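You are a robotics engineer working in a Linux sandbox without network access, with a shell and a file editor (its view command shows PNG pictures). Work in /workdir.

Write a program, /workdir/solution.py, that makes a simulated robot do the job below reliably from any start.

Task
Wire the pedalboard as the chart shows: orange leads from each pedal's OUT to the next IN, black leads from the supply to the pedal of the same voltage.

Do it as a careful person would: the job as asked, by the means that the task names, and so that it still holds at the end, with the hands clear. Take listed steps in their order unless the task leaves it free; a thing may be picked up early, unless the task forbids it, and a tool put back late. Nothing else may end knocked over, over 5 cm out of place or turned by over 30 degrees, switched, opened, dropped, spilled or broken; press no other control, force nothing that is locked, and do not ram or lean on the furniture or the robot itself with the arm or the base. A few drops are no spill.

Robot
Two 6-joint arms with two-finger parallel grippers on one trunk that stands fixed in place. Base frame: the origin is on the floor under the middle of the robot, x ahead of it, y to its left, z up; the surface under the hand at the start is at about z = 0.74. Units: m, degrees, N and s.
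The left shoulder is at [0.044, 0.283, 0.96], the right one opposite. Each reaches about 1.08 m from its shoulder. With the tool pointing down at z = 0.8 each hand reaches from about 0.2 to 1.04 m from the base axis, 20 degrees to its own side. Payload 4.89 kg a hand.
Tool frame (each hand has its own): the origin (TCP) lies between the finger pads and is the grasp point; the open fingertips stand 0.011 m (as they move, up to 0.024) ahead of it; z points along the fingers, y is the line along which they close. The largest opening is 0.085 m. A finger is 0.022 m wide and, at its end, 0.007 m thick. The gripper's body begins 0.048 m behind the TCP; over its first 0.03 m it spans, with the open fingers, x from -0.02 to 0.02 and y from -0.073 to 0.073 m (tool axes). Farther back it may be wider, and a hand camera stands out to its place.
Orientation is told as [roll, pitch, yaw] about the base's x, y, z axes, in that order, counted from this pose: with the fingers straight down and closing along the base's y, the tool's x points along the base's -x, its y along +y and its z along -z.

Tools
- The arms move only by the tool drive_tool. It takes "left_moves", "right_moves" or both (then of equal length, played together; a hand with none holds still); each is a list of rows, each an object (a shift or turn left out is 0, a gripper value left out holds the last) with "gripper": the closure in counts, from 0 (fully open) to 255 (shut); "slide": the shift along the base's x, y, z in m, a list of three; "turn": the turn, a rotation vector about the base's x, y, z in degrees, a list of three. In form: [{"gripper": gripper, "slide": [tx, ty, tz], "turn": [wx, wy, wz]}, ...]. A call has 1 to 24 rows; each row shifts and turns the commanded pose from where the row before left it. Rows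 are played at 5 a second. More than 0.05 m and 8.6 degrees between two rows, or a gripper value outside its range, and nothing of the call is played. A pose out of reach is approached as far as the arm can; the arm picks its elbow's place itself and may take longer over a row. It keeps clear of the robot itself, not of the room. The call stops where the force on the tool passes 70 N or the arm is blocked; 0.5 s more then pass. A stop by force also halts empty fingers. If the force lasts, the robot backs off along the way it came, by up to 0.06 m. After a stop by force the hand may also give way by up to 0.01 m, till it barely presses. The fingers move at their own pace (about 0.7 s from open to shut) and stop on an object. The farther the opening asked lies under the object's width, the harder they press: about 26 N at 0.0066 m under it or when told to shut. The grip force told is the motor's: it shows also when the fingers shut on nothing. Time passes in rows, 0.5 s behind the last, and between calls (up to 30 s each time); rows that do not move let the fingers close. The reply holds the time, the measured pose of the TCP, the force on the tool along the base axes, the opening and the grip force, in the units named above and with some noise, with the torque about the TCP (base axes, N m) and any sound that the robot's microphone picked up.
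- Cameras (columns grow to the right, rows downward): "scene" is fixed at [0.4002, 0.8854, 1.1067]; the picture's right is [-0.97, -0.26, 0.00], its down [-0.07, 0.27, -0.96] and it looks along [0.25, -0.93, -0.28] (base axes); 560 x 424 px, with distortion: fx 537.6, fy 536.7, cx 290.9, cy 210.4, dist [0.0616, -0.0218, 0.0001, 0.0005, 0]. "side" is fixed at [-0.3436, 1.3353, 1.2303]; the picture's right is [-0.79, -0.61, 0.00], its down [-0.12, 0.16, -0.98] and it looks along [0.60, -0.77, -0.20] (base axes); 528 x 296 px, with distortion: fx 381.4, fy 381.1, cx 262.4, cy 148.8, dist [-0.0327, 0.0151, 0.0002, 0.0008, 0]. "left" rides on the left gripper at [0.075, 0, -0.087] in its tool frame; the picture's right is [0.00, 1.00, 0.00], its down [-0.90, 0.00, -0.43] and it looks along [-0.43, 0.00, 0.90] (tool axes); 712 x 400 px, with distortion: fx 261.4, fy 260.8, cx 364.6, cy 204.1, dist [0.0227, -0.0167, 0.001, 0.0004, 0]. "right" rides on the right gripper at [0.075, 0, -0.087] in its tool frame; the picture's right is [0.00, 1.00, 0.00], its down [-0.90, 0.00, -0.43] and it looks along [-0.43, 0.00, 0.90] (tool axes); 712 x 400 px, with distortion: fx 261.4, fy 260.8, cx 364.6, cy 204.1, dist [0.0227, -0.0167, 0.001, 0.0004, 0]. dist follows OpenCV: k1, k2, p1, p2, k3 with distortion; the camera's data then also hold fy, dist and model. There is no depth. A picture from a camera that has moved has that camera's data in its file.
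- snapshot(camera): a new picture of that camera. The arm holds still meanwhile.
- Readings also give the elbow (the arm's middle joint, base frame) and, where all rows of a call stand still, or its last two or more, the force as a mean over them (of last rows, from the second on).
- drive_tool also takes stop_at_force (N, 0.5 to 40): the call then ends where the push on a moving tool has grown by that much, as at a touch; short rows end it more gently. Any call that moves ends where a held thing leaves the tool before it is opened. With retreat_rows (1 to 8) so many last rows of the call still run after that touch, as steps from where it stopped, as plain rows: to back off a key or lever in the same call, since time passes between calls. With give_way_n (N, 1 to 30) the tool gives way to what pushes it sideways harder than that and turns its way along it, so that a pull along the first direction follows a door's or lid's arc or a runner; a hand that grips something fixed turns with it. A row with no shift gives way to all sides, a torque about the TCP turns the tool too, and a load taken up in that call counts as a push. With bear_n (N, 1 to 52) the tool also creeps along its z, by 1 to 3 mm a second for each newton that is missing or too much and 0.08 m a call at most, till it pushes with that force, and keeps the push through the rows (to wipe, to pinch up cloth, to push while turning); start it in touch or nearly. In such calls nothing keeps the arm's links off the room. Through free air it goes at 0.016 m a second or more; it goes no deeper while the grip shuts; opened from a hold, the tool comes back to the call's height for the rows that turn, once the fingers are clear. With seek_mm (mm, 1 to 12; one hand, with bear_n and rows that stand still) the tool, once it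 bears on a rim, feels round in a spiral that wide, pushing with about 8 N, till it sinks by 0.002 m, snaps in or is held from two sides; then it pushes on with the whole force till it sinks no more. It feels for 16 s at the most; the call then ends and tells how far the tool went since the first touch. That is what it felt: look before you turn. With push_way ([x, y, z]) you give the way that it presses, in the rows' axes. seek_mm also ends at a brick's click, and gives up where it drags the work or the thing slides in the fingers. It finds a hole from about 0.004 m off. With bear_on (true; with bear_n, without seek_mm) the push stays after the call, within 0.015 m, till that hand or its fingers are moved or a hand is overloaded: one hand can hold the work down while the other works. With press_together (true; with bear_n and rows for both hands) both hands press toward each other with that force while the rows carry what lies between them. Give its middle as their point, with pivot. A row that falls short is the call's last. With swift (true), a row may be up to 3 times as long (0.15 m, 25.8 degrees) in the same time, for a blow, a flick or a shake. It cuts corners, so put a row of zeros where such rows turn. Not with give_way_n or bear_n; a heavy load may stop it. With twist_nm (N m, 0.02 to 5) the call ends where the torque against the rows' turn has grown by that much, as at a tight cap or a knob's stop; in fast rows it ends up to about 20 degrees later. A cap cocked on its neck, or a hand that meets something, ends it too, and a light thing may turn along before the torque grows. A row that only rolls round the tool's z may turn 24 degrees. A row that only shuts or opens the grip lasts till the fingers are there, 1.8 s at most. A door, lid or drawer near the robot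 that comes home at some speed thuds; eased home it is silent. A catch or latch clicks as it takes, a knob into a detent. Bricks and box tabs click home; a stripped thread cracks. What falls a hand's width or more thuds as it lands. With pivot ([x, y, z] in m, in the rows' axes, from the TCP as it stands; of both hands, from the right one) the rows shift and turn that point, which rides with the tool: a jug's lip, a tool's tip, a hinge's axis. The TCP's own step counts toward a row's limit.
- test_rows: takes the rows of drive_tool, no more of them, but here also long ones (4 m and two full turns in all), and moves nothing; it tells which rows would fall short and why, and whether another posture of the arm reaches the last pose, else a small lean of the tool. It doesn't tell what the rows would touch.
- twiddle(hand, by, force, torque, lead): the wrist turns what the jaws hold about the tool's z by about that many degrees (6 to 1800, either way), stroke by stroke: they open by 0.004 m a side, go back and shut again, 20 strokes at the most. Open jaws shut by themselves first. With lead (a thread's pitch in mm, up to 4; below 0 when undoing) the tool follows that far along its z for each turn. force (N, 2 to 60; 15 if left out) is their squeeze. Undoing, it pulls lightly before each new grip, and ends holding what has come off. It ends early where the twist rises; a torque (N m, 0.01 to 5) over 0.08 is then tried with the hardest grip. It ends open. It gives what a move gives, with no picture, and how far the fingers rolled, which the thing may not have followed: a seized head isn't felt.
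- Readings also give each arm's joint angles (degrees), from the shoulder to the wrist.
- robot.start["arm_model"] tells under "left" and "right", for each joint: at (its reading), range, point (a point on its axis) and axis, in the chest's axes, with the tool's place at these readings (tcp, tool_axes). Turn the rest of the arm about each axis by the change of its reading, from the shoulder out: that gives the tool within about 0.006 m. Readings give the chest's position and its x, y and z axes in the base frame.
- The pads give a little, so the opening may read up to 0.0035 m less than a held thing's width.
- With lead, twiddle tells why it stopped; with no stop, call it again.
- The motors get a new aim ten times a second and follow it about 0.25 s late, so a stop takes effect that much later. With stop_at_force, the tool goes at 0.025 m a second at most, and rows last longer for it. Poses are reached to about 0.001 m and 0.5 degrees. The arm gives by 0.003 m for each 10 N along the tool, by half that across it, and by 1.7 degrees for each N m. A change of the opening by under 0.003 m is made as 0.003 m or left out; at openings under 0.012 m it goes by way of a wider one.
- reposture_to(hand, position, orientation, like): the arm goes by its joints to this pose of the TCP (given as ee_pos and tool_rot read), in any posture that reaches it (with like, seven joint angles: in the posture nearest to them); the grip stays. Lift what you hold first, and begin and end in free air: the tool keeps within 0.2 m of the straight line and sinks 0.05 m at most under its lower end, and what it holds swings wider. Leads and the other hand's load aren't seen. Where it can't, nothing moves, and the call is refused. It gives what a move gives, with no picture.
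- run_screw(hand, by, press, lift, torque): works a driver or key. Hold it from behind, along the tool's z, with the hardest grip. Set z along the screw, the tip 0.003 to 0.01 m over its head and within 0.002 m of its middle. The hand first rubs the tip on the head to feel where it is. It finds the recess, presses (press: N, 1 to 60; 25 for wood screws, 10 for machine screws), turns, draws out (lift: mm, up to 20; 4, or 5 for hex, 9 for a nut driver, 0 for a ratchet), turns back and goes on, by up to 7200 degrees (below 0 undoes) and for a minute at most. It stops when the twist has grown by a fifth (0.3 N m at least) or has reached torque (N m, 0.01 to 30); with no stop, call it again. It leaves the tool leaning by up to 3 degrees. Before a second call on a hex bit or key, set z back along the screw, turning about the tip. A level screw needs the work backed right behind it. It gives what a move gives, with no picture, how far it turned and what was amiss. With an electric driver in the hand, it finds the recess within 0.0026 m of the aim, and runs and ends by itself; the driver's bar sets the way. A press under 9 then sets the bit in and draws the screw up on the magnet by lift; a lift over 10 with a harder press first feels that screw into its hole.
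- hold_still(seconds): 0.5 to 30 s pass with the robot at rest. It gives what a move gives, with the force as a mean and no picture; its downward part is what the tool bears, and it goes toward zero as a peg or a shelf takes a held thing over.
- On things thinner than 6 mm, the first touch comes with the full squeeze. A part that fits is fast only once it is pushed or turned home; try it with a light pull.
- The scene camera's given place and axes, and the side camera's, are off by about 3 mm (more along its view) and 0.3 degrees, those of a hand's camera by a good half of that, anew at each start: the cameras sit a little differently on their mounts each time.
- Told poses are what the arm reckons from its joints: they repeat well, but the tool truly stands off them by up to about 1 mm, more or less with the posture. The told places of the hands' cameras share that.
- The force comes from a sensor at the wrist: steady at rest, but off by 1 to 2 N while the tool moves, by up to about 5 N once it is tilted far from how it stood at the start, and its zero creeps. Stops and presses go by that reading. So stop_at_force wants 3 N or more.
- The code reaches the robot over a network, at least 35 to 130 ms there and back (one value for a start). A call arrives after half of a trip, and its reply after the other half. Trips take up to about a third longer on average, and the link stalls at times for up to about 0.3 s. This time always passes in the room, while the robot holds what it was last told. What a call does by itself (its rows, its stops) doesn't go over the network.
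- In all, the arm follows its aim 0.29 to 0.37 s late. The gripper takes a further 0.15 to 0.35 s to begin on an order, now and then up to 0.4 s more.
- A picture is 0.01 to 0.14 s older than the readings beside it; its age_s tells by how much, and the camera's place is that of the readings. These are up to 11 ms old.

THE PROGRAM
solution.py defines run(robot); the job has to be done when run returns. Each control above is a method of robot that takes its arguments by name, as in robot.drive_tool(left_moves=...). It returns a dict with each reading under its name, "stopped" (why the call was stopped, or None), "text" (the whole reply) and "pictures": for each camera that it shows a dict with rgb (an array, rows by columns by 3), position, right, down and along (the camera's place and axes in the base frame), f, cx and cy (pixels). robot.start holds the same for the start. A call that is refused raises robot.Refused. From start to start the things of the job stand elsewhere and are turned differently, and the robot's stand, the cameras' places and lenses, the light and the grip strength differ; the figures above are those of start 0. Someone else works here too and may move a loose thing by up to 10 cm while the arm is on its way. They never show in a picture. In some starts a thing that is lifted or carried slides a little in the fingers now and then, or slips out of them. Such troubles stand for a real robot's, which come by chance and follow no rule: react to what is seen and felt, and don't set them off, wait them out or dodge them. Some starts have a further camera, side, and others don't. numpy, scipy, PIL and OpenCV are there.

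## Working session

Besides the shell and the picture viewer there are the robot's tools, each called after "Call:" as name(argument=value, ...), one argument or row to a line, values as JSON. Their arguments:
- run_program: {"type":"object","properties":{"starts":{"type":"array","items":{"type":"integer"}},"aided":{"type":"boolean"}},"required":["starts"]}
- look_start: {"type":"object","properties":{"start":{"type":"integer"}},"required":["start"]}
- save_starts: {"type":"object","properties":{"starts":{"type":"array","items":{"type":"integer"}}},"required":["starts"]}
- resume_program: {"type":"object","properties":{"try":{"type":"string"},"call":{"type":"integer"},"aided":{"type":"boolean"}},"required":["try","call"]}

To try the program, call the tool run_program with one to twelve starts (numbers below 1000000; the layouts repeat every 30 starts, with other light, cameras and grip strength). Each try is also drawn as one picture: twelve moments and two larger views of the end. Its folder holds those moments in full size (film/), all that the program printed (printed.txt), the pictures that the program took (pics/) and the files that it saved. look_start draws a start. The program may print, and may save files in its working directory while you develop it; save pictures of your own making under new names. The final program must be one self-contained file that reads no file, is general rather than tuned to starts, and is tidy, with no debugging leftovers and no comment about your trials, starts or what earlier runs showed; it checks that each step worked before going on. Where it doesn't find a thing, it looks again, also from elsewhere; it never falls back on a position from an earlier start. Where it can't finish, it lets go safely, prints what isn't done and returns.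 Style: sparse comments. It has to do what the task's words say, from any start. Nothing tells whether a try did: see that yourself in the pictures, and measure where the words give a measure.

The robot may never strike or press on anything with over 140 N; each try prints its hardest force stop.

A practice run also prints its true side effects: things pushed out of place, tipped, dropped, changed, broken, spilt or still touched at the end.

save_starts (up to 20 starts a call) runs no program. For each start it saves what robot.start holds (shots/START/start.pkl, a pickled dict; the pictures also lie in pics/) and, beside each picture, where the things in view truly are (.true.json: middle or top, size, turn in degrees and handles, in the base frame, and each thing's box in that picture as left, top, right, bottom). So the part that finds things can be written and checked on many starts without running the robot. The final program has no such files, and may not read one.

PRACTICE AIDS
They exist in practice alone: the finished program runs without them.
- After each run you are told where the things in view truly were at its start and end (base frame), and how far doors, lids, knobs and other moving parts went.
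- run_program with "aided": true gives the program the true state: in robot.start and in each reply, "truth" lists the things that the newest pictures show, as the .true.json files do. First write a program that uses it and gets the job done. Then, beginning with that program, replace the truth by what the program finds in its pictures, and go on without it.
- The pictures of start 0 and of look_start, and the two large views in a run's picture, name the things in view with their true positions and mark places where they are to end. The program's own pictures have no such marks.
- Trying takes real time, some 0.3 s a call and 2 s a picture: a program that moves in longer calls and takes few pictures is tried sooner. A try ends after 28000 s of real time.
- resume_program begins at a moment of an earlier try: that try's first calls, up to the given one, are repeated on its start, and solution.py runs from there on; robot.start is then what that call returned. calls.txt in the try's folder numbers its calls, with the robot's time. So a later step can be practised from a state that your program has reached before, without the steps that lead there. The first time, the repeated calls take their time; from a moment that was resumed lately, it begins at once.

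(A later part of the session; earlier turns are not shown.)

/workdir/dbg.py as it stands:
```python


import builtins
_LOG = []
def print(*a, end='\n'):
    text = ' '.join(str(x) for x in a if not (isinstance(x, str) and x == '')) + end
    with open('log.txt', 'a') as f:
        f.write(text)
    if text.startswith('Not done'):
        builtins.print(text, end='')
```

```bash
cd /workdir && ls && cat build.sh && wc -l vis.py arm.py dbg.py && cat vis.py
```

```text
arm.py
base.py
build.sh
coarse.py
dbg.py
exp1.py
exp2.py
exp3.py
exp4.py
pics
runs
shots
solution.py
start0
tmp
vis.py
#!/bin/bash
cd /workdir
if [ "$1" = final ]; then cat vis.py arm.py | grep -v '#dbg' | sed 's/  #real$//' > solution.py; else cat vis.py arm.py $1 | grep -v '#real$' > solution.py; fi
python3 -m pyflakes solution.py 2>/dev/null || python3 -c "import ast;ast.parse(open('solution.py').read())"
  464 vis.py
  619 arm.py
   10 dbg.py
 1093 total
import itertools
from collections import Counter
from dataclasses import dataclass

import cv2
import numpy as np
from scipy import ndimage
from scipy.optimize import least_squares
from scipy.spatial import cKDTree
from scipy.spatial.transform import Rotation

UP = np.array([0.0, 0.0, 1.0])
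TABLE = 0.74
JACK_HEIGHT = 0.036
JACK_PITCH = 0.031
PEDAL_HEIGHT = 0.058
PEDALS = {'FUZZ': 0.212, 'CHORUS': 0.106, 'SUPPLY': 0.0, 'ECHO': -0.106, 'AMP': -0.206}


def heading(angle):
    return np.stack([np.cos(angle), np.sin(angle), 0 * angle], -1)


def wrap(angle):
    return (angle + np.pi) % (2 * np.pi) - np.pi


def project(pic, points):
    c = (np.asarray(points) - pic['position']) @ np.array([pic['right'], pic['down'], pic['along']]).T
    z = np.maximum(c[..., 2], 1e-3)
    x, y = c[..., 0] / z, c[..., 1] / z
    k1, k2, p1, p2, k3 = pic['dist']
    r2 = x * x + y * y
    d = 1 + r2 * (k1 + r2 * (k2 + r2 * k3))
    u = pic['f'] * (x * d + 2 * p1 * x * y + p2 * (r2 + 2 * x * x)) + pic['cx']
    v = pic['fy'] * (y * d + p1 * (r2 + 2 * y * y) + 2 * p2 * x * y) + pic['cy']
    return np.where(r2[..., None] < 3.2, np.stack([u, v], -1), -99.0)


def rectify(pic, points):
    return cv2.remap(pic['rgb'], project(pic, points).astype('f4'), None, cv2.INTER_LINEAR).astype('f4')


def find_board(pics):
    """Rough place of the middle of the row of jack faces, from the pedals' coloured tops."""
    res = 0.004
    x, y = np.meshgrid(np.arange(0.45, 1.05, res), np.arange(-0.65, 0.65, res), indexing='ij')
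    tops = np.zeros((4,) + x.shape, 'f4')
    for pic in pics:
        r, g, b = np.moveaxis(rectify(pic, np.stack([x, y, 0 * x + TABLE + PEDAL_HEIGHT], -1)) + 4, -1, 0)
        tops = np.maximum(tops, np.array([
            (g < 0.42 * r) & (b > 0.55 * g) & (r > 60), (b > 1.35 * r) & (b > 1.1 * g) & (b > 50),
            (g > 0.72 * r) & (b < 0.3 * g) & (r > 70), (g > 1.3 * r) & (g > 1.25 * b) & (g > 40)], 'f4'))
    tops = [cv2.blur(top, (24, 30)) for top in tops]
    best = (0.0, None)
    for yaw in np.radians(np.arange(-20, 20.1)):
        total = 0
        for top, pedal in zip(tops, ('FUZZ', 'CHORUS', 'ECHO', 'AMP')):
            step = PEDALS[pedal] / res
            shift = np.array([[1, 0, step * np.cos(yaw)], [0, 1, -step * np.sin(yaw)]])
            total = total + cv2.warpAffine(top, shift, top.shape[::-1], flags=cv2.WARP_INVERSE_MAP + 1)
        i = np.unravel_index(total.argmax(), total.shape)
        if total[i] > best[0]:
            best = (total[i], np.array([x[i] - 0.05 * np.cos(yaw), y[i] - 0.05 * np.sin(yaw), yaw]))
    return best


def jack_offset(pedal, slot):
    return PEDALS[pedal] + slot * JACK_PITCH


PLAIN_JACKS = np.array([jack_offset(pedal, slot) for pedal in ('FUZZ', 'CHORUS', 'ECHO') for slot in (1, 0, -1)]
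                       + [jack_offset('AMP', 0)])


def disc(diameter):
    return cv2.getStructuringElement(cv2.MORPH_ELLIPSE, (diameter, diameter))


def at_board(pose, offset, front=0.0, height=JACK_HEIGHT):
    """Points told by their offset along the board and distance before its jacks; pose is (x, y, yaw)."""
    x, y, yaw = pose
    cos, sin = np.cos(yaw), np.sin(yaw)
    return np.stack(np.broadcast_arrays(x - offset * sin - front * cos, y + offset * cos - front * sin, TABLE + height), -1)


def dark_spots(pic, pose, middle=0.0, span=0.3):
    """Offsets and heights of the round dark spots on the pedals' faces."""
    res = 0.0004
    offset, height = np.meshgrid(middle + np.arange(-span, span, res), np.arange(0.01, 0.062, res))
    value = rectify(pic, at_board(pose, offset, 0, height)).max(-1) + 8
    ground = cv2.morphologyEx(cv2.GaussianBlur(value, (0, 0), 1.5), cv2.MORPH_CLOSE, disc(37))
    dark = cv2.GaussianBlur(1 - value / ground, (0, 0), 6)
    spots = (dark == cv2.dilate(dark, disc(21))) & (dark > 0.25)
    return offset[spots], height[spots]


def fit_board(pics, rough):
    """Pose of the board from the jacks in pictures of its faces, and how many jacks agree with it."""
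    def spots(pic, pose):
        offset, height = dark_spots(pic, pose)
        return cKDTree(np.vstack([project(pic, at_board(pose, offset, 0, height)), [1e3, 1e3]]))

    def misses(trees, pose, height):
        return np.concatenate([tree.query(project(pic, at_board(pose, PLAIN_JACKS, 0, height)))[0]
                               for pic, tree in zip(pics, trees)], -1)

    steps = np.meshgrid(np.linspace(-0.024, 0.024, 25), np.linspace(-0.016, 0.016, 17), np.linspace(-0.07, 0.07, 21))
    poses = np.reshape(steps, (3, -1)) + rough[:, None]
    trees = [spots(pic, rough) for pic in pics]
    pose = poses[:, (np.minimum(misses(trees, poses[:, :, None], JACK_HEIGHT), 8) ** 2).sum(1).argmin()]
    trees = [spots(pic, pose) for pic in pics]
    fit = np.append(pose, JACK_HEIGHT)
    for limit in (8, 5, 3):
        near = misses(trees, fit[:3], fit[3]) < limit
        if near.sum() >= 5:
            fit = least_squares(lambda p: misses(trees, p[:3], p[3])[near], fit, loss='soft_l1', x_scale=1e-3).x
    return fit[:3], int((misses(trees, fit[:3], fit[3]) < 2.5).sum())


def board_print(pics, pose):
    """The pattern on the pedals' tops, 1 mm a cell, the left half from the first picture, the right from the second."""
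    halves = []
    for pic, start in zip(pics[::-1], (-0.245, 0.005)):
        offset, front = np.meshgrid(start + np.arange(250) / 1000, np.arange(-85, 0) / 1000)
        shade = np.log(rectify(pic, at_board(pose, offset, front, PEDAL_HEIGHT)).mean(-1) + 20)
        halves.append(cv2.GaussianBlur(shade, (0, 0), 1.5) - cv2.GaussianBlur(shade, (0, 0), 8))
    return np.hstack(halves)


def track_board(pattern, pics, pose):
    """The pose near this one at which the board's tops show the pattern, and how alike they then are."""
    steps = np.diag([0.001, 0.001, 0.004])
    for _ in range(8):
        seen = board_print(pics, pose)
        slopes = np.array([(board_print(pics, pose + step) - board_print(pics, pose - step)).ravel() / 2 for step in steps])
        change = np.linalg.lstsq(slopes.T, (pattern - seen).ravel(), rcond=None)[0]
        pose = pose + change @ steps
        if np.abs(change).max() < 0.1:
            break
    return pose, np.corrcoef(pattern.ravel(), seen.ravel())[0, 1]


def edge_place(profile):
    slope = ndimage.gaussian_filter1d(profile, 1.0, order=1)
    i = slope[1:-1].argmax() + 1
    a, b, c = slope[i - 1:i + 2]
    return i + 0.5 * (a - c) / min(a - 2 * b + c, -1e-6)


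def finger_marks(pic):
    """Inner edges and ends of the wide open fingers, in focal lengths; nan where no bare wood lies behind."""
    x, y = np.meshgrid(np.arange(-15, 16) / 260, np.arange(-15, 16) / 260)

    def patch(u, v, side):
        rays = (side * (u - x))[..., None] * pic['right'] + (v + y)[..., None] * pic['down'] + pic['along']
        rgb = rectify(pic, pic['position'] + rays)
        return rgb[..., 0] - rgb[..., 2], rgb[..., 0]

    marks = []
    for side in (-1, 1):
        warm, red = (a[7:24].mean(0) for a in patch(0.351, 0.275, side))
        i = edge_place(warm)
        inner = 0.351 - (i - 15) / 260
        bare = warm[-4:].min() > 0.4 * red[-4:].max()
        warm, red = (a[::-1, 10:21].mean(1) for a in patch(inner + 0.052, 0.15, side))
        end = 0.15 - (edge_place(warm) - 15) / 260
        marks += [side * inner if bare else np.nan, end if warm[-4:].min() > 0.4 * red[-4:].max() else np.nan]
    return marks


def mount_error(marks):
    """Where a hand camera sits against its told place, along its right, down and view axes."""
    left, left_end, right, right_end = marks
    depth = 0.0852 / (right - left)
    forward = 0.1233 - depth
    return np.array([-depth * (left + right) / 2, 0.01663 - (0.115 - forward) * (left_end + right_end) / 2, forward])


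def ramp(x, low, high):
    return np.clip((x - low) / (high - low), 0, 1)


def box_corners(pose, offsets, fronts, heights):
    return at_board(pose, *np.transpose(list(itertools.product(offsets, fronts, heights))))


def wood_features(rgb, valid):
    """Orange, black, metal and wood, each from 0 to 1, judged against the surrounding table top."""
    r, g, b = np.moveaxis(cv2.GaussianBlur(rgb, (0, 0), 0.6) + 3, -1, 0)
    wood = valid & (r > 1.7 * b) & (g > 0.55 * r)
    if wood.sum() < 500:
        return np.zeros((4,) + valid.shape, 'f4')
    green, blue = np.median((g / r)[wood]), np.median((b / r)[wood])
    ground = cv2.morphologyEx(cv2.blur(np.where(valid, r, 0), (3, 3)), cv2.MORPH_CLOSE, np.ones((33, 33), 'u1'))
    level = r / np.maximum(ground, 1)
    orange = ramp(1 - g / r / green, 0.08, 0.33) * ramp(level, 0.35, 0.55)
    black = ramp(1 - level, 0.3, 0.65)
    metal = ramp(b / r / blue, 1.25, 1.9) * ramp(level, 0.25, 0.45)
    return np.array([orange, black, metal, wood]) * valid


class TableView:
    """The table top as seen from straight above, 1 mm a cell, pieced together from hand-camera pictures."""
    RES = 0.001

    def __init__(self, pics, low, high, hidden=(), height=0.006):
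        self.low, self.level = np.array(low[:2]), TABLE + height
        x, y = np.meshgrid(np.arange(low[0], high[0], self.RES), np.arange(low[1], high[1], self.RES), indexing='ij')
        points = np.stack([x, y, 0 * x + self.level], -1)
        maps = np.zeros((4,) + x.shape, 'f4')
        self.rgb = np.zeros(x.shape + (3,), 'f4')  #dbg
        nearest = np.full(x.shape, np.inf)
        for pic in pics:
            clear = np.zeros(pic['rgb'].shape[:2], 'u1')
            clear[2:int(pic['cy'] + 0.065 * pic['fy']), 2:-2] = 1
            uv = project(pic, points).astype('f4')
            valid = cv2.remap(clear, uv, None, cv2.INTER_NEAREST)
            eye = pic['position']
            for corners in hidden:
                shadow = eye + (corners - eye) * ((eye[2] - self.level) / (eye[2] - corners[:, 2:]))
                cells = np.round((shadow[:, 1::-1] - self.low[::-1]) / self.RES).astype('i4')
                cv2.fillConvexPoly(valid, cv2.convexHull(cells), 0)
            distance = np.where(valid, np.linalg.norm(points - eye, axis=-1), np.inf)
            better = distance < nearest
            rgb = cv2.remap(pic['rgb'], uv, None, cv2.INTER_LINEAR).astype('f4')
            maps[:, better] = wood_features(rgb, valid > 0)[:, better]
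            self.rgb[better] = rgb[better]  #dbg
            nearest = np.minimum(nearest, distance)
        self.maps, self.wood = maps[:3], maps[3]
        self.seen = np.isfinite(nearest)
        self.eyes = np.array([pic['position'] for pic in pics])

    def at(self, image, points, outside=0.0):
        cells = (points[..., :2] - self.low) / self.RES
        return ndimage.map_coordinates(image, [cells[..., 0], cells[..., 1]], order=1, cval=outside)

    def apparent(self, point):
        """Where a point above the table shows in this view."""
        eye = self.eyes[np.linalg.norm(self.eyes - point, axis=1).argmin()]
        return (eye + (point - eye) * (eye[2] - self.level) / (eye[2] - point[2]))[:2]

    def room(self, without=(), level=0.45):
        """Each cell's distance from anything on the table, leaving out strokes given as (points, half width)."""
        busy = (self.maps.max(0) > level).astype('u1')
        for points, half in without:
            cells = np.round((np.asarray(points) - self.low) / self.RES).astype('i4')[:, ::-1]
            cv2.polylines(busy, [cells], False, 0, int(2 * half / self.RES))
        busy = cv2.morphologyEx(busy, cv2.MORPH_OPEN, np.ones((2, 2), 'u1'))
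        return ndimage.distance_transform_edt((busy == 0) & self.seen) * self.RES


ORANGE, BLACK, METAL = range(3)
WARMTH, TINT, LIGHT = range(3)


@dataclass(frozen=True)
class Kind:
    """A sort of lead. Lengths run along the plug from the middle of its body."""
    name: str
    colour: int
    radius: float
    shoulder: float
    pin: float
    tail: float
    cable: float
    pattern: tuple
    edges: tuple


# A pattern lists areas as (feature, weight, from, to along the plug, from, to beside its axis) in mm.
# Edges are those of a held plug's tail, body and tip, as (signal, sign, along, above, beside) in mm.
PATCH = Kind('orange', ORANGE, 0.007, 0.016, 0.030, 0.026, 0.335, (
    (ORANGE, 1.0, -14, 14, 0, 5), (ORANGE, -0.5, -12, 12, 9, 13), (ORANGE, -0.2, 18, 24, 0, 5),
    (ORANGE, -0.2, -24, -18, 0, 5), (BLACK, 0.25, -23, -18, 0, 2), (METAL, 0.25, 20, 42, 0, 1.5)), (
    (WARMTH, -1, -26, 2.5, 0), (WARMTH, 1, -15.8, 3.5, 0), (TINT, -1, 15.85, 6.7, 0), (TINT, 1, 45.4, 2.3, 0)))
POWER = Kind('black', BLACK, 0.006, 0.014, 0.0095, 0.023, 0.345, (
    (BLACK, 1.0, -12, 12, 0, 4), (BLACK, -0.5, -12, 12, 8, 12), (BLACK, -0.4, 16, 24, 0, 4),
    (BLACK, 0.25, -28, -15, 0, 1), (BLACK, -0.2, -28, -17, 6, 9), (METAL, 0.25, 16, 22, 0, 1.5)), (
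    (LIGHT, -1, -22.4, 0, 2.3), (LIGHT, -1, -11.1, 6, 0), (LIGHT, 1, 14, 5.7, 0), (TINT, 1, 22.8, 2, 0)))


@dataclass(eq=False)
class Plug:
    kind: Kind
    place: np.ndarray
    yaw: float
    score: float = 1.3
    jack: float = None

    def outline(self):
        kind = self.kind
        return [(self.point(np.array([-kind.tail + 0.008, kind.shoulder - 0.004])), kind.radius + 0.005),
                (self.point(np.array([-kind.tail - 0.008, kind.shoulder + kind.pin])), 0.007)]

    def point(self, along, beside=0.0):
        return (self.place + np.multiply.outer(along, heading(self.yaw)[:2])
                + np.multiply.outer(beside, heading(self.yaw + np.pi / 2)[:2]))


def plug_scores(view, kind, poses):
    ahead = heading(poses[:, 2])[:, None, :2]
    side = ahead[..., ::-1] * [-1, 1]
    total = 0
    for feature, weight, back, front, inner, outer in kind.pattern:
        beside = np.linspace(inner, outer, 3)
        s, t = np.reshape(np.meshgrid(np.linspace(back, front, 7), np.r_[beside, -beside]), (2, -1, 1)) / 1000
        total = total + weight * view.at(view.maps[feature], poses[:, None, :2] + s * ahead + t * side).mean(1)
    return total


def find_plugs(view, kind):
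    thick = cv2.GaussianBlur(view.maps[kind.colour], (0, 0), 4)
    peaks = np.argwhere((thick == cv2.dilate(thick, disc(13))) & (thick > 0.55))
    slide, yaw = np.reshape(np.meshgrid(np.linspace(-0.012, 0.012, 7), np.arange(36) * np.pi / 18), (2, -1))
    nudges = np.reshape(np.meshgrid(*[(-1, 0, 1)] * 3), (3, -1)).T * [0.002, 0.002, 0.07]
    found = []
    for peak in peaks[np.argsort(-thick[tuple(peaks.T)])][:60]:
        poses = np.column_stack([view.low + peak * view.RES + slide[:, None] * heading(yaw)[:, :2], yaw])
        for scale in (1, 1, 1, 0.5, 0.5, 0.25, 0.25, 0):
            scores = plug_scores(view, kind, poses)
            best = poses[scores.argmax()]
            poses = best + scale * nudges
        found.append(Plug(kind, best[:2], wrap(best[2]), scores.max()))
    plugs = []
    for plug in sorted(found, key=lambda p: -p.score):
        gaps = [np.linalg.norm(other.point(np.linspace(-0.02, 0.016, 10)) - plug.place, axis=1).min() for other in plugs]
        if plug.score > 0.8 and min(gaps, default=1) > 0.009:
            plugs.append(plug)
    return plugs


def crowded(view, plug):
    """Whether something lies where the fingers would come down beside a plug."""
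    return bool(view.at(view.room(plug.outline(), 0.6), plug.point(np.array([-0.008, 0, 0.008]))).min() < 0.02)


def read_grip(pic, tcp, forward, down, kind, drop):
    """How a plug sits in the fingers: its middle's distance before and under the TCP, and its nose's tilt upward."""
    res = 0.0004
    along = np.arange(-0.06, 0.1, res)
    profiles = []
    for signal, sign, _, _, beside in kind.edges:
        lanes = np.outer([-1, 1], beside + np.array([-0.5, 0, 0.5, 1])).reshape(-1, 1, 1) / 1000
        r, _, b = (rectify(pic, tcp + drop * down + along[:, None] * forward + lanes * pic['right']).mean(0) + 4).T
        profile = ndimage.gaussian_filter1d(sign * (r - b, (r - b) / (r + b), np.log(r + b))[signal], 1)
        profiles.append(profile / np.ptp(profile))
    eye = (pic['position'] - tcp) @ np.transpose([forward, down])
    ahead, above = np.array(kind.edges)[:, 2:4].T / 1000

    def shown(slide, depth, tilt):
        x = slide + ahead * np.cos(tilt) - above * np.sin(tilt)
        z = depth - ahead * np.sin(tilt) - above * np.cos(tilt)
        return eye[0] + (x - eye[0]) * (drop - eye[1]) / (z - eye[1])

    slide, tilt = np.reshape(np.meshgrid(np.linspace(-0.012, 0.012, 49), np.linspace(-0.3, 0.3, 31)), (2, -1, 1))
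    cells = np.round((shown(slide, drop - kind.shoulder * abs(tilt), tilt) - along[0]) / res).astype(int)
    fit = sum(ndimage.gaussian_filter1d(profile, 3, order=1)[i] for profile, i in zip(profiles, cells.T))
    edges = np.array([along[i - 7] + res * edge_place(profile[i - 7:i + 8])
                      for profile, i in zip(profiles, cells[fit.argmax()])])
    rise, tilt = np.reshape(np.meshgrid(np.linspace(-0.008, 0.012, 101), np.linspace(-0.3, 0.3, 121)), (2, -1, 1))
    base = shown(0, drop - rise, tilt)
    gain = shown(1, drop - rise, tilt) - base
    slide = ((edges - base) / gain)[:, 1:3].mean(1, keepdims=True)
    miss = base + slide * gain - edges
    resting = kind.shoulder * abs(np.sin(tilt))
    doubts = np.column_stack([miss[:, ::3] / 0.0005, (rise - resting) / 0.0008, tilt / 0.04])
    best = (((miss[:, 1:3] / 0.0002) ** 2).sum(1) + 2 * np.log1p(doubts ** 2).sum(1)).argmin()
    return slide[best, 0], drop - rise[best, 0], tilt[best, 0]


def find_cable(view, kind, place, yaw):
    """Place and heading of the stretch of cable near this one, or None."""
    aside, turn = np.reshape(np.meshgrid(np.linspace(-0.012, 0.012, 25), np.linspace(-0.5, 0.5, 21)), (2, -1))
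    places = place + aside[:, None] * heading(yaw + np.pi / 2)[:2]
    lines = places[:, None] + np.linspace(-0.014, 0.014, 9)[:, None] * heading(yaw + turn)[:, None, :2]
    cover = view.at(cv2.GaussianBlur(view.maps[kind.colour], (0, 0), 1.2), lines).mean(1)
    best = (cover - 15 * abs(aside)).argmax()
    return (places[best], yaw + turn[best]) if cover[best] > 0.3 else None


def trace(view, start, ends):
    """Follows a plug's cable by beam search; gives (cost, path) for its ending at each of the ends, then its first part."""
    kind, step = start.kind, 0.005
    own = ramp(cv2.GaussianBlur(view.maps[kind.colour], (0, 0), 1.2), 0.05, 0.55)
    covered = np.maximum(cv2.GaussianBlur(view.maps[1 - kind.colour], (0, 0), 1.2), ~view.seen)
    miss = 1 - np.maximum(own, 0.6 * covered)
    bends = np.array([0, 0.1, -0.1, 0.22, -0.22, 0.36, -0.36, 0.55, -0.55])
    paths = start.point(np.full(5, -kind.tail), np.linspace(-0.004, 0.004, 5))[:, None]
    yaws, costs = np.full(5, start.yaw + np.pi), np.zeros(5)
    best = [(np.inf, None)] * len(ends)
    for count in range(1, int(1.15 * kind.cable / step)):
        yaw = (yaws[:, None] + bends).ravel()
        parent = np.repeat(np.arange(len(yaws)), len(bends))
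        move = step * heading(yaw)[:, :2]
        head = paths[parent, -1] + move
        cost = (costs[:, None] + 2.5 * bends ** 2).ravel()
        cost += (view.at(miss, head, 0.5) + view.at(miss, head - move / 2, 0.5)) / 2
        order = np.argsort(cost)
        cell = np.round(np.column_stack([head / 0.002, wrap(yaw) / 0.2])).astype('i8') @ [1 << 24, 1 << 12, 1]
        keep = order[np.sort(np.unique(cell[order], return_index=True)[1])[:400]]
        paths = np.concatenate([paths[parent[keep]], head[keep, None]], 1)
        yaws, costs = yaw[keep], cost[keep]
        if count * step < 0.7 * kind.cable:
            first_part = paths[0]
        for i, end in enumerate(ends):
            gap = np.linalg.norm(paths[:, -1] - end.point(-kind.tail), axis=1)
            total = (costs + gap / 0.003 + 2 * wrap(yaws - end.yaw) ** 2
                     + ((count * step + gap - kind.cable) / 0.025) ** 2)
            if total.min() < best[i][0]:
                best[i] = (total.min(), paths[total.argmin()])
    return best + [first_part]


@dataclass(eq=False)
class Lead:
    ends: list
    cable: np.ndarray

    def other(self, plug):
        return next((end for end in self.ends if end is not plug), None)

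    def cable_from(self, plug):
        return self.cable if plug is self.ends[0] else self.cable[::-1]

    def outline(self):
        return [stroke for end in self.ends for stroke in end.outline()] + [(self.cable, 0.006)]

    def crossed(self):
        line = np.vstack([self.ends[0].point(np.linspace(0.02, -0.02, 9)), self.cable,
                          self.ends[-1].point(np.linspace(-0.02, 0.02, 9))])
        return any(j - i > 15 for i, j in cKDTree(line).query_pairs(0.005))


def pair_up(view, plugs, count, before):
    """The likeliest leads among these plugs, by their cables and by the pairs that were seen before."""
    traces = [trace(view, plug, plugs) for plug in plugs]
    options = {}
    for i, j in itertools.combinations(range(len(plugs)), 2):
        a, b = (i, j) if traces[i][j][0] < traces[j][i][0] else (j, i)
        cost, cable = traces[a][b]
        ends = [plugs[a], plugs[b]]
        stayed = max((sum(any(np.linalg.norm(end.place - old.place) < 0.015 for old in lead.ends) for end in ends)
                      for lead in before), default=0)
        apart = np.linalg.norm(ends[0].place - ends[1].place)
        cost = min(cost, 45 + 50 * apart) - 25 * (stayed == 2) + 100 * (apart > 0.42)
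        options[i, j] = (cost, Lead(ends, cable))
    for i, plug in enumerate(plugs):
        options[i, i] = (75, Lead([plug], traces[i][-1]))

    def best(left, wanted):
        if not wanted or not left:
            return 150 * wanted + 1000 * sum(plugs[i].jack is not None for i in left), []
        i = left[0]
        cost, leads = best(left[1:], wanted)
        choices = [(cost + 1000 * (plugs[i].jack is not None), leads)]
        for j in left:
            cost, leads = best([k for k in left if k not in (i, j)], wanted - 1)
            own, lead = options[i, j]
            doubt = sum(80 * max(1.15 - end.score, 0) for end in lead.ends)
            choices.append((cost + own + doubt, leads + [lead]))
        return min(choices, key=lambda choice: choice[0])

    return best(list(range(len(plugs))), count)[1]
```

```bash
cd /workdir && sed -n 1,420p arm.py
```

```text
FINGERTIP = 0.0243
GRIP_BACK = 0.017
CARRY = 0.076
HOVER = 0.13
OPEN, READY, SHUT = 0, 190, 255
STILL = [{}]

# The chart's wires as (kind, right jack, left jack); slots count leftward from the middle of a pedal's face.
CHART = {
    'FUZZ OUT to CHORUS IN': (PATCH, jack_offset('CHORUS', 1), jack_offset('FUZZ', -1)),
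    'CHORUS OUT to ECHO IN': (PATCH, jack_offset('ECHO', 1), jack_offset('CHORUS', -1)),
    'ECHO OUT to AMP IN': (PATCH, jack_offset('AMP', 0), jack_offset('ECHO', -1)),
    'SUPPLY to ECHO': (POWER, jack_offset('ECHO', 0), jack_offset('SUPPLY', 0)),
    'SUPPLY to CHORUS': (POWER, jack_offset('SUPPLY', -1), jack_offset('CHORUS', 0)),
    'SUPPLY to FUZZ': (POWER, jack_offset('SUPPLY', 1), jack_offset('FUZZ', 0))}


class Setback(Exception):
    """A step did not work; the hands let go and the table is looked at afresh."""


class NotFound(Setback):
    """The next look is taken from somewhere else."""


@dataclass
class Grip:
    """A place to take a lead: by a plug's body or, where back is not 0, by the cable that far behind the plug."""
    lead: Lead
    kind: Kind
    place: np.ndarray
    yaw: float
    back: float
    cost: float
    flip: float = 0.0
    level: float = 0.0


class Arm:
    def __init__(self, robot, side):
        self.robot, self.side = robot, side
        self.sign = 1 if side == 'left' else -1
        self.reply = robot.start
        self.mount = np.zeros(3)
        self.board_bias = np.zeros(3)
        self.yaw = np.radians(self.read('tool_rot')[2])
        self.held = None

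    def read(self, name):
        return np.array(self.reply[f'{self.side}_{name}'], float)

    @property
    def place(self):
        return self.read('ee_pos')

    @property
    def width(self):
        return float(self.read('grip_width'))

    @property
    def attitude(self):
        return Rotation.from_euler('xyz', self.read('tool_rot'), degrees=True)

    @property
    def holding(self):
        return self.held is not None and (self.held.back or self.width > self.held.kind.radius)

    def reaches(self, place):
        return np.hypot(place[0] - 0.06, place[1] - 0.42 * self.sign) < 0.88 and np.hypot(*place[:2]) > 0.27

    def wrist_yaw(self, place, yaw):
        """The yaw as the wrist has to wind to it there, or None where the wrist cannot."""
        straight = np.arctan2(place[1] - 0.283 * self.sign, place[0] - 0.044)
        turn = wrap(yaw - straight)
        return straight + turn if abs(turn) < np.radians(158) else None

    def rows(self, place, yaw=None, pitch=0.0, step=0.048):
        now = self.attitude.as_euler('xyz')
        now[2] = self.yaw + wrap(now[2] - self.yaw)
        self.yaw = self.yaw if yaw is None else yaw
        shift = place - self.place
        swing = abs(self.yaw - now[2]) + abs(pitch - now[1])
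        count = int(np.ceil(max(np.linalg.norm(shift) / step, swing / np.radians(8), 1)))
        poses = Rotation.from_euler('xyz', np.linspace(now, [0, pitch, self.yaw], count + 1))
        turns = (poses[1:] * poses[:-1].inv()).as_rotvec(degrees=True)
        return [{'slide': (shift / count).tolist(), 'turn': turn.tolist()} for turn in turns]

    def drive(self, rows, **options):
        for i in range(0, len(rows), 24):
            self.reply = self.robot.drive_tool(**{self.side + '_moves': rows[i:i + 24]}, **options)
            if self.reply['stopped']:
                return False
        return True

    def go(self, place, height, yaw=None, pitch=0.0, step=0.048, **options):
        return self.drive(self.rows(np.append(place[:2], TABLE + height), yaw, pitch, step) + STILL, **options)

    def shift(self, way, step=0.003, **options):
        count = max(1, int(np.ceil(np.linalg.norm(way) / step)))
        return self.drive([{'slide': (way / count).tolist()}] * count, **options)

    def grip(self, closure):
        self.drive([{'gripper': closure}] + STILL)

    def look(self):
        pic = dict(self.robot.snapshot(camera=self.side)['pictures'][self.side])
        for key in ('position', 'right', 'down', 'along'):
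            pic[key] = np.array(pic[key], float)
        pic['position'] = pic['position'] + self.mount @ [pic['right'], pic['down'], pic['along']]
        return pic

    def carry(self, place, height=CARRY, yaw=None, force=7):
        arrived = self.go(place, height, yaw, step=0.02, stop_at_force=force)
        if not self.holding:
            raise Setback('the plug slipped out of the fingers')
        if not arrived:
            raise Setback('the cable caught')

    def facing(self, place, yaw):
        """The wrist's yaw that brings the held plug nearest to this heading there."""
        turned = (self.wrist_yaw(place, yaw + self.held.flip + np.radians(d)) for d in (0, 25, -25, 50, -50))
        return next(yaw for yaw in turned if yaw is not None)

    def release(self):
        self.grip(READY)
        self.held = None
        self.go(self.place, HOVER + 0.03)

    def put_down(self):
        if self.holding:
            self.go(self.place, self.held.level + 0.0005, step=0.005, stop_at_force=4)
        self.release()


class Job:
    def __init__(self, robot):
        self.robot = robot
        self.arms = [Arm(robot, 'left'), Arm(robot, 'right')]
        self.pose = self.pattern = self.view = None
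        self.filled = set()
        self.leads = {PATCH: [], POWER: []}
        self.tried = []
        self.moves = Counter()

    def at(self, offset, front, height=0.0):
        return at_board(self.pose, offset, front, height)

    def on_board(self, place):
        """(offset along the board, distance in front of its faces) of a place."""
        way = place[..., :2] - self.pose[:2]
        return way @ heading(self.pose[2] + np.pi / 2)[:2], -way @ heading(self.pose[2])[:2]

    def move_both(self, places, grip, pitch=0.0):
        moves = [arm.rows(place, 0.0, pitch) for arm, place in zip(self.arms, places)]
        count = max(map(len, moves)) + 1
        for rows in moves:
            rows += STILL * (count - len(rows))
            rows[0]['gripper'] = grip
        for i in range(0, count, 24):
            reply = self.robot.drive_tool(left_moves=moves[0][i:i + 24], right_moves=moves[1][i:i + 24])
        for arm in self.arms:
            arm.reply = reply

    def calibrate(self, near):
        """Finds how each hand camera sits from its fingers, seen twice alike over bare wood."""
        seen = {arm: [] for arm in self.arms}
        for i in range(8):
            self.move_both([np.array([near + 0.015 * (i % 2), arm.sign * (0.2 + 0.025 * i), TABLE + 0.16])
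                            for arm in self.arms], OPEN)
            for arm in list(seen):
                marks = np.array(finger_marks(arm.look()))
                alike = [old for old in seen[arm] if np.abs(old - marks).max() < 0.002]
                seen[arm].append(marks)
                if alike:
                    arm.mount = mount_error((alike[0] + marks) / 2)
                    del seen[arm]
            if not seen:
                return

    def measure_board(self, attempt):
        self.move_both([np.array([0.55 + 0.1 * (0, 1, -1)[attempt % 3], arm.sign * 0.22, TABLE + 0.35])
                        for arm in self.arms], OPEN)
        score, rough = find_board([arm.look() for arm in self.arms])
        if score < 1.8:
            raise NotFound('the pedalboard was not found')
        self.calibrate(max(rough[0] - 0.38, 0.3))
        pics = {arm: [] for arm in self.arms}
        for offsets in ((0.30, -0.03), (0.17, -0.17), (0.03, -0.30)):
            self.move_both([at_board(rough, offset, 0.08 + 0.01 * (attempt % 3), 0.115) for offset in offsets],
                           OPEN, np.radians(-35))
            for arm, offset in zip(self.arms, offsets):
                if abs(offset) < 0.2:
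                    pics[arm].append(arm.look())
        poses, agreeing = zip(*(fit_board(pics[arm], rough) for arm in self.arms))
        print(*[p.round(4) for p in poses], agreeing, [a.mount.round(4).tolist() for a in self.arms])  #dbg
        if min(agreeing) < 9:
            raise NotFound('the jacks were not found')
        self.pose = np.mean(poses, 0)
        for arm, pose in zip(self.arms, poses):
            arm.board_bias = pose - self.pose

    def look_down(self, front, aside=0.0):
        self.move_both([self.at(0.27 + aside, front, 0.29), self.at(-0.2 + aside, front, 0.29)], READY)
        return [arm.look() for arm in self.arms]

    def follow_board(self):
        """Looks down on the board and takes note of how it has been moved; gives the pictures."""
        for _ in range(3):
            pics = self.look_down(-0.015)
            if self.pattern is None:
                self.pattern = board_print(pics, self.pose)
            pose, likeness = track_board(self.pattern, pics, self.pose)
            if likeness < 0.7:
                rough = find_board(pics)[1]
                pose, likeness = max((track_board(self.pattern, pics, rough + [0, y, 0]) for y in (0, 0.008, -0.008)),
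                                     key=lambda track: track[1])
            if likeness < 0.5:
                raise Setback('the pedalboard was lost from sight')
            moved = np.abs((pose - self.pose) * [1, 1, 0.25]).max()
            if moved > 0.001: print('board', ((pose - self.pose) * [1e3, 1e3, 250]).round(1), round(likeness, 2))  #dbg
            self.pose = pose
            if moved < 0.008:
                break
        return pics

    def hidden(self):
        return [box_corners(self.pose, (-0.258, 0.27), (0.009, -0.3), (0, 0.016)),
                box_corners(self.pose, (-0.25, 0.262), (0.002, -0.3), (0, 0.08))]

    def survey(self, aside=0.0):
        pics = self.follow_board()
        self.check_seated(pics)
        if aside:
            pics = self.look_down(0.04, aside)
        self.read_table(pics + self.look_down(0.27, aside))

    def check_seated(self, pics):
        view = TableView(pics, self.pose[:2] - [0.2, 0.3], self.pose[:2] + [0.08, 0.3], height=JACK_HEIGHT + 0.002)
        aside, front = np.meshgrid(np.linspace(-0.003, 0.003, 5), np.linspace(0.013, 0.026, 7))
        for kind, *jacks in CHART.values():
            for jack in self.filled.intersection(jacks):
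                if view.at(view.maps[kind.colour], self.at(jack + aside, front)).mean() < 0.3:
                    print('UNSEATED', jack)  #dbg
                    self.filled.remove(jack)

    def read_table(self, pics):
        x, y = self.pose[:2]
        view = self.view = TableView(pics, (x - 0.43, y - 0.58), (x + 0.18, y + 0.62), self.hidden())
        wood_around = cv2.blur(view.wood, (140, 140))
        for kind in (PATCH, POWER):
            wires = [wire[1:] for wire in CHART.values() if wire[0] is kind]
            seated = {jack: Plug(kind, view.apparent(self.at(jack, kind.shoulder, JACK_HEIGHT)), self.pose[2], jack=jack)
                      for wire in wires for jack in wire if jack in self.filled}
            plugs = [plug for plug in find_plugs(view, kind) if view.at(wood_around, plug.place[None])[0] > 0.15
                     and all(np.linalg.norm(plug.place - other.place) > 0.016 for other in seated.values())]
            open_wires = [wire for wire in wires if not self.filled.issuperset(wire)]
            anchors = [seated[jack] for wire in open_wires for jack in wire if jack in seated]
            plugs = anchors + plugs[:2 * len(open_wires) + 2 - len(anchors)]
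            self.leads[kind] = pair_up(view, plugs, len(open_wires), self.leads[kind])

    def loose(self, kind):
        """The leads that are not plugged in at all, from right to left."""
        leads = [lead for lead in self.leads[kind] if all(end.jack is None for end in lead.ends)]
        return sorted(leads, key=lambda lead: np.mean([self.on_board(end.place)[0] for end in lead.ends]))

    def cramped(self, place, yaw):
        """Whether the board or a seated plug leaves the hand no room there."""
        offset, front = self.on_board(place)
        corner = np.array([max(abs(offset - 0.006) - 0.256, 0), max(front, 0)])
        across = abs(np.sin(yaw - self.pose[2] + np.arctan2(*corner) * np.sign(offset)))
        return (np.linalg.norm(corner) < 0.03 + 0.026 * across
                or front < 0.075 and any(abs(offset - jack) < 0.04 for jack in self.filled))

    def retries(self, place):
        return sum(np.linalg.norm(place - old) < 0.012 for old in self.tried)

    def body_grip(self, lead, plug):
        """Costs 0 on a plug that lies free, 0.3 beside or on a cable, and more than a cable grip where it is blocked."""
        fingers = plug.point(*np.reshape(np.meshgrid(np.linspace(-0.011, 0.011, 9), [-0.018, -0.013, 0.013, 0.018]), (2, -1)))
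        others = [end.point(np.linspace(-end.kind.tail, end.kind.shoulder + end.kind.pin, 25))
                  for leads in self.leads.values() for other in leads for end in other.ends
                  if end is not plug and end.jack is None]
        blocked = bool(others) and cKDTree(np.vstack(others)).query(fingers)[0].min() < 0.004
        cost = 0.3 * crowded(self.view, plug) + 3 * blocked + 0.7 * self.retries(plug.place)
        return Grip(lead, plug.kind, plug.place, plug.yaw, 0.0, np.inf if self.cramped(plug.place, plug.yaw) else cost)

    def cable_grips(self, lead, plug):
        """Grips on the cable that leads to a plug; with None for the plug, to the end that was not seen."""
        kind = lead.ends[0].kind
        path = lead.cable_from(plug) if plug else lead.cable[::-1]
        unseen = 0 if plug else kind.cable - 0.005 * len(path)
        room = self.view.room([(lead.cable, 0.006)])
        grips = []
        for i in range(4, min(len(path) - 3, int((0.19 - unseen) / 0.005)), 2):
            way = path[i - 3] - path[i + 3]
            yaw, back = np.arctan2(way[1], way[0]), unseen + kind.tail + 0.005 * i
            if not self.cramped(path[i], yaw):
                squeeze = max(0.022 - self.view.at(room, path[i][None])[0], 0)
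                grips.append(Grip(lead, kind, path[i], yaw, back, 1 + 3 * back + 60 * squeeze + self.retries(path[i])))
        return grips

    def best_grip(self, lead, plugs, bias=lambda grip: 0):
        grips = [self.body_grip(lead, plug) for plug in plugs if plug]
        grips += [grip for plug in plugs for grip in self.cable_grips(lead, plug)]
        grips = [grip for grip in grips if grip.cost < np.inf and any(arm.reaches(grip.place) for arm in self.arms)]
        if not grips:
            raise NotFound('there is no place to take the lead by')
        return min(grips, key=lambda grip: grip.cost + bias(grip))

    def pick(self, grip, goal):
        """Takes a lead with the arm that suits the grip and the goal best, and gives that arm."""
        arm, idle = sorted(self.arms, reverse=True, key=lambda arm: (
            arm.reaches(grip.place), arm.reaches(goal), arm.wrist_yaw(grip.place, grip.yaw) is not None,
            arm.sign * (grip.place[1] + goal[1])))
        kind = grip.kind
        self.tried.append(grip.place)
        grip.flip = 0.0 if arm.wrist_yaw(grip.place, grip.yaw) is not None else np.pi
        yaw = arm.wrist_yaw(grip.place, grip.yaw + grip.flip)
        idle.go(np.array([0.36, 0.5 * idle.sign]), 0.32)
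        arm.go(grip.place + 0.02 * heading(yaw)[:2], HOVER, yaw)
        view = TableView([arm.look()], grip.place - 0.1, grip.place + 0.1, self.hidden())
        if grip.back:
            found, gap = find_cable(view, kind, grip.place, grip.yaw), 0.0004
        else:
            plug = next((plug for plug in find_plugs(view, kind) if np.linalg.norm(plug.place - grip.place) < 0.015
                         and abs(wrap(plug.yaw - grip.yaw)) < 0.5), None)
            found = plug and (plug.point(kind.shoulder - GRIP_BACK), plug.yaw)
            gap = 0.0035 if plug and crowded(view, plug) else 0.0012
        if not found:
            raise Setback('the lead is no longer there')
        spot, level = found[0], FINGERTIP + gap
        arm.go(spot, level + 0.045, yaw + wrap(found[1] - grip.yaw))
        arm.go(spot, level + 0.015, step=0.01, stop_at_force=8)
        arm.go(spot, level, step=0.005, stop_at_force=5)
        arm.grip(SHUT)
        grip.level = arm.place[2] - TABLE
        arm.held = grip
        o, f = self.on_board(spot)  #dbg
        print(f' {arm.side[0]}@{o*100:.0f},{f*100:.0f},{np.degrees(grip.yaw):.0f} c{grip.cost:.1f}', f'cable{grip.back:.2f}' * bool(grip.back), 'flip' * bool(grip.flip), f'z{(grip.level - level) * 1e3:.0f}' * bool(abs(grip.level - level) > 0.0015), f'w{arm.width * 1e3:.1f}' * (abs(arm.width - 2 * kind.radius) > 0.001), end='')  #dbg
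        if not arm.holding:
            raise Setback('the fingers missed the plug')
        return arm

    def lift(self, arm):
        """Raises what is held and brings it out to where it can swing clear of the board."""
        arm.carry(arm.place)
        offset, front = self.on_board(arm.place)
        if front < 0.08:
            arm.carry(self.at(offset, 0.085))

    def pinch(self, lead, place):
        """Where a lead's cable, followed from this place, runs under the board; None if it does not."""
        offset, front = self.on_board(lead.cable)
        under = np.flatnonzero((abs(offset - 0.006) < 0.26) & (front < 0.009))
        start = np.linalg.norm(lead.cable - place, axis=1).argmin()
        return lead.cable[under[abs(under - start).argmin()]] if len(under) else None

    def spread(self, lead, offset):
        """Lifts a whole orange lead free and lays it out open, the plug that it is lifted by facing the board here."""
        grip = self.best_grip(lead, lead.ends, lambda grip: -5 * self.on_board(grip.place)[1])
        back = min(grip.back, 0.06)
        arm = self.pick(grip, self.at(offset, 0.105))
        height, pinch = 0.3 - grip.back, self.pinch(lead, grip.place)
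        if pinch is not None:
            # Pulled sideways, a cable that the board stands on would drag the board along.
            print(' pinch', (np.array(self.on_board(pinch)) * 100).round(), end='')  #dbg
            way = grip.place - pinch
            arm.carry(pinch + 0.035 * way / max(np.linalg.norm(way), 0.035), 0.115, force=20)
        arm.carry(arm.place, height, force=15 if pinch is None else 25)
        aside, front = self.on_board(arm.place)
        if front < 0.15:
            arm.carry(self.at(aside, 0.18), height, force=10)
        place = self.at(offset, 0.105 + back)
        arm.carry(self.at(offset - 0.03, 0.235 + back), height, arm.facing(place, self.pose[2]))
        arm.go(self.at(offset, 0.185 + back), CARRY + 0.02, step=0.02)
        arm.carry(place)
        arm.put_down()

    def lay(self, arm, turn, cost):
        """Lays what is held, turned so from the board's heading, on the free spot of least cost(offset, front)."""
        grip, yaw = arm.held, self.pose[2] + turn
        kind = grip.kind
        offset, front = np.reshape(np.meshgrid(np.arange(-0.4, 0.42, 0.01), np.arange(0.09, 0.345, 0.01)), (2, -1))
        places = self.at(offset, front)[:, :2]
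        own = min(grip.lead.ends, key=lambda end: np.linalg.norm(end.place - grip.place) + (end.jack is not None))
        room = self.view.room(own.outline() + [(grip.lead.cable_from(own)[:30], 0.006)] if own.jack is None else [])
        total = cost(offset, front)
        for along, need in ((-kind.tail, 0.014), (0, 0.03), (kind.shoulder + kind.pin / 2, 0.014)):
            total += 12 * np.maximum(need - self.view.at(room, places + along * heading(yaw)[:2]), 0)
        place = places[total.argmin()] - min(grip.back, 0.08) * heading(yaw)[:2]
        print(' ->', (np.array(self.on_board(place)) * 100).round(), end='')  #dbg
        if not arm.go(place, CARRY, arm.facing(place, yaw), step=0.02, stop_at_force=5): print(' taut', end='')  #dbg
        arm.go(place, CARRY, arm.facing(place, yaw), step=0.02, stop_at_force=5)  #real
        arm.put_down()

    def sideways(self, arm, side):
        """A turn that lays a held black plug along the board without twisting its thin cable."""
        turn = wrap(arm.yaw - arm.held.flip - self.pose[2])
        return np.clip(turn, -1.75, 1.75) if abs(turn) > 0.7 else 1.2 * side

    def park(self, grip):
        """Moves a black plug to a free spot beyond where the orange leads hang."""
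        print('\npark', end='')  #dbg
        aside, ahead = self.on_board(grip.place + min(grip.back, 0.08) * heading(grip.yaw)[:2])
        arm = self.pick(grip, self.at(aside, 0.3))
        self.lift(arm)
        self.lay(arm, self.sideways(arm, 1), lambda offset, front: (
            0.8 * abs(offset - aside) + abs(front - 0.32) + 3 * np.maximum(0.27 - front, 0)
            + 4 * np.maximum(0.06 - np.hypot(offset - aside, front - ahead), 0)))

    @staticmethod
    def waiting_cost(kind, first, second, offset, front):
        """How badly a lead's free plug lies while its other plug goes into the first jack; 0 where it lies well."""
        aside = (offset - first) * np.sign(second - first)
        distance = np.hypot(aside, front)
        if kind is PATCH:
            return np.maximum(0.045 - aside, 0) + np.maximum(0.085 - front, 0) + np.maximum(distance - 0.29, 0)
        return np.maximum(0.24 - front * np.minimum(1, 0.29 / distance), 0)
```

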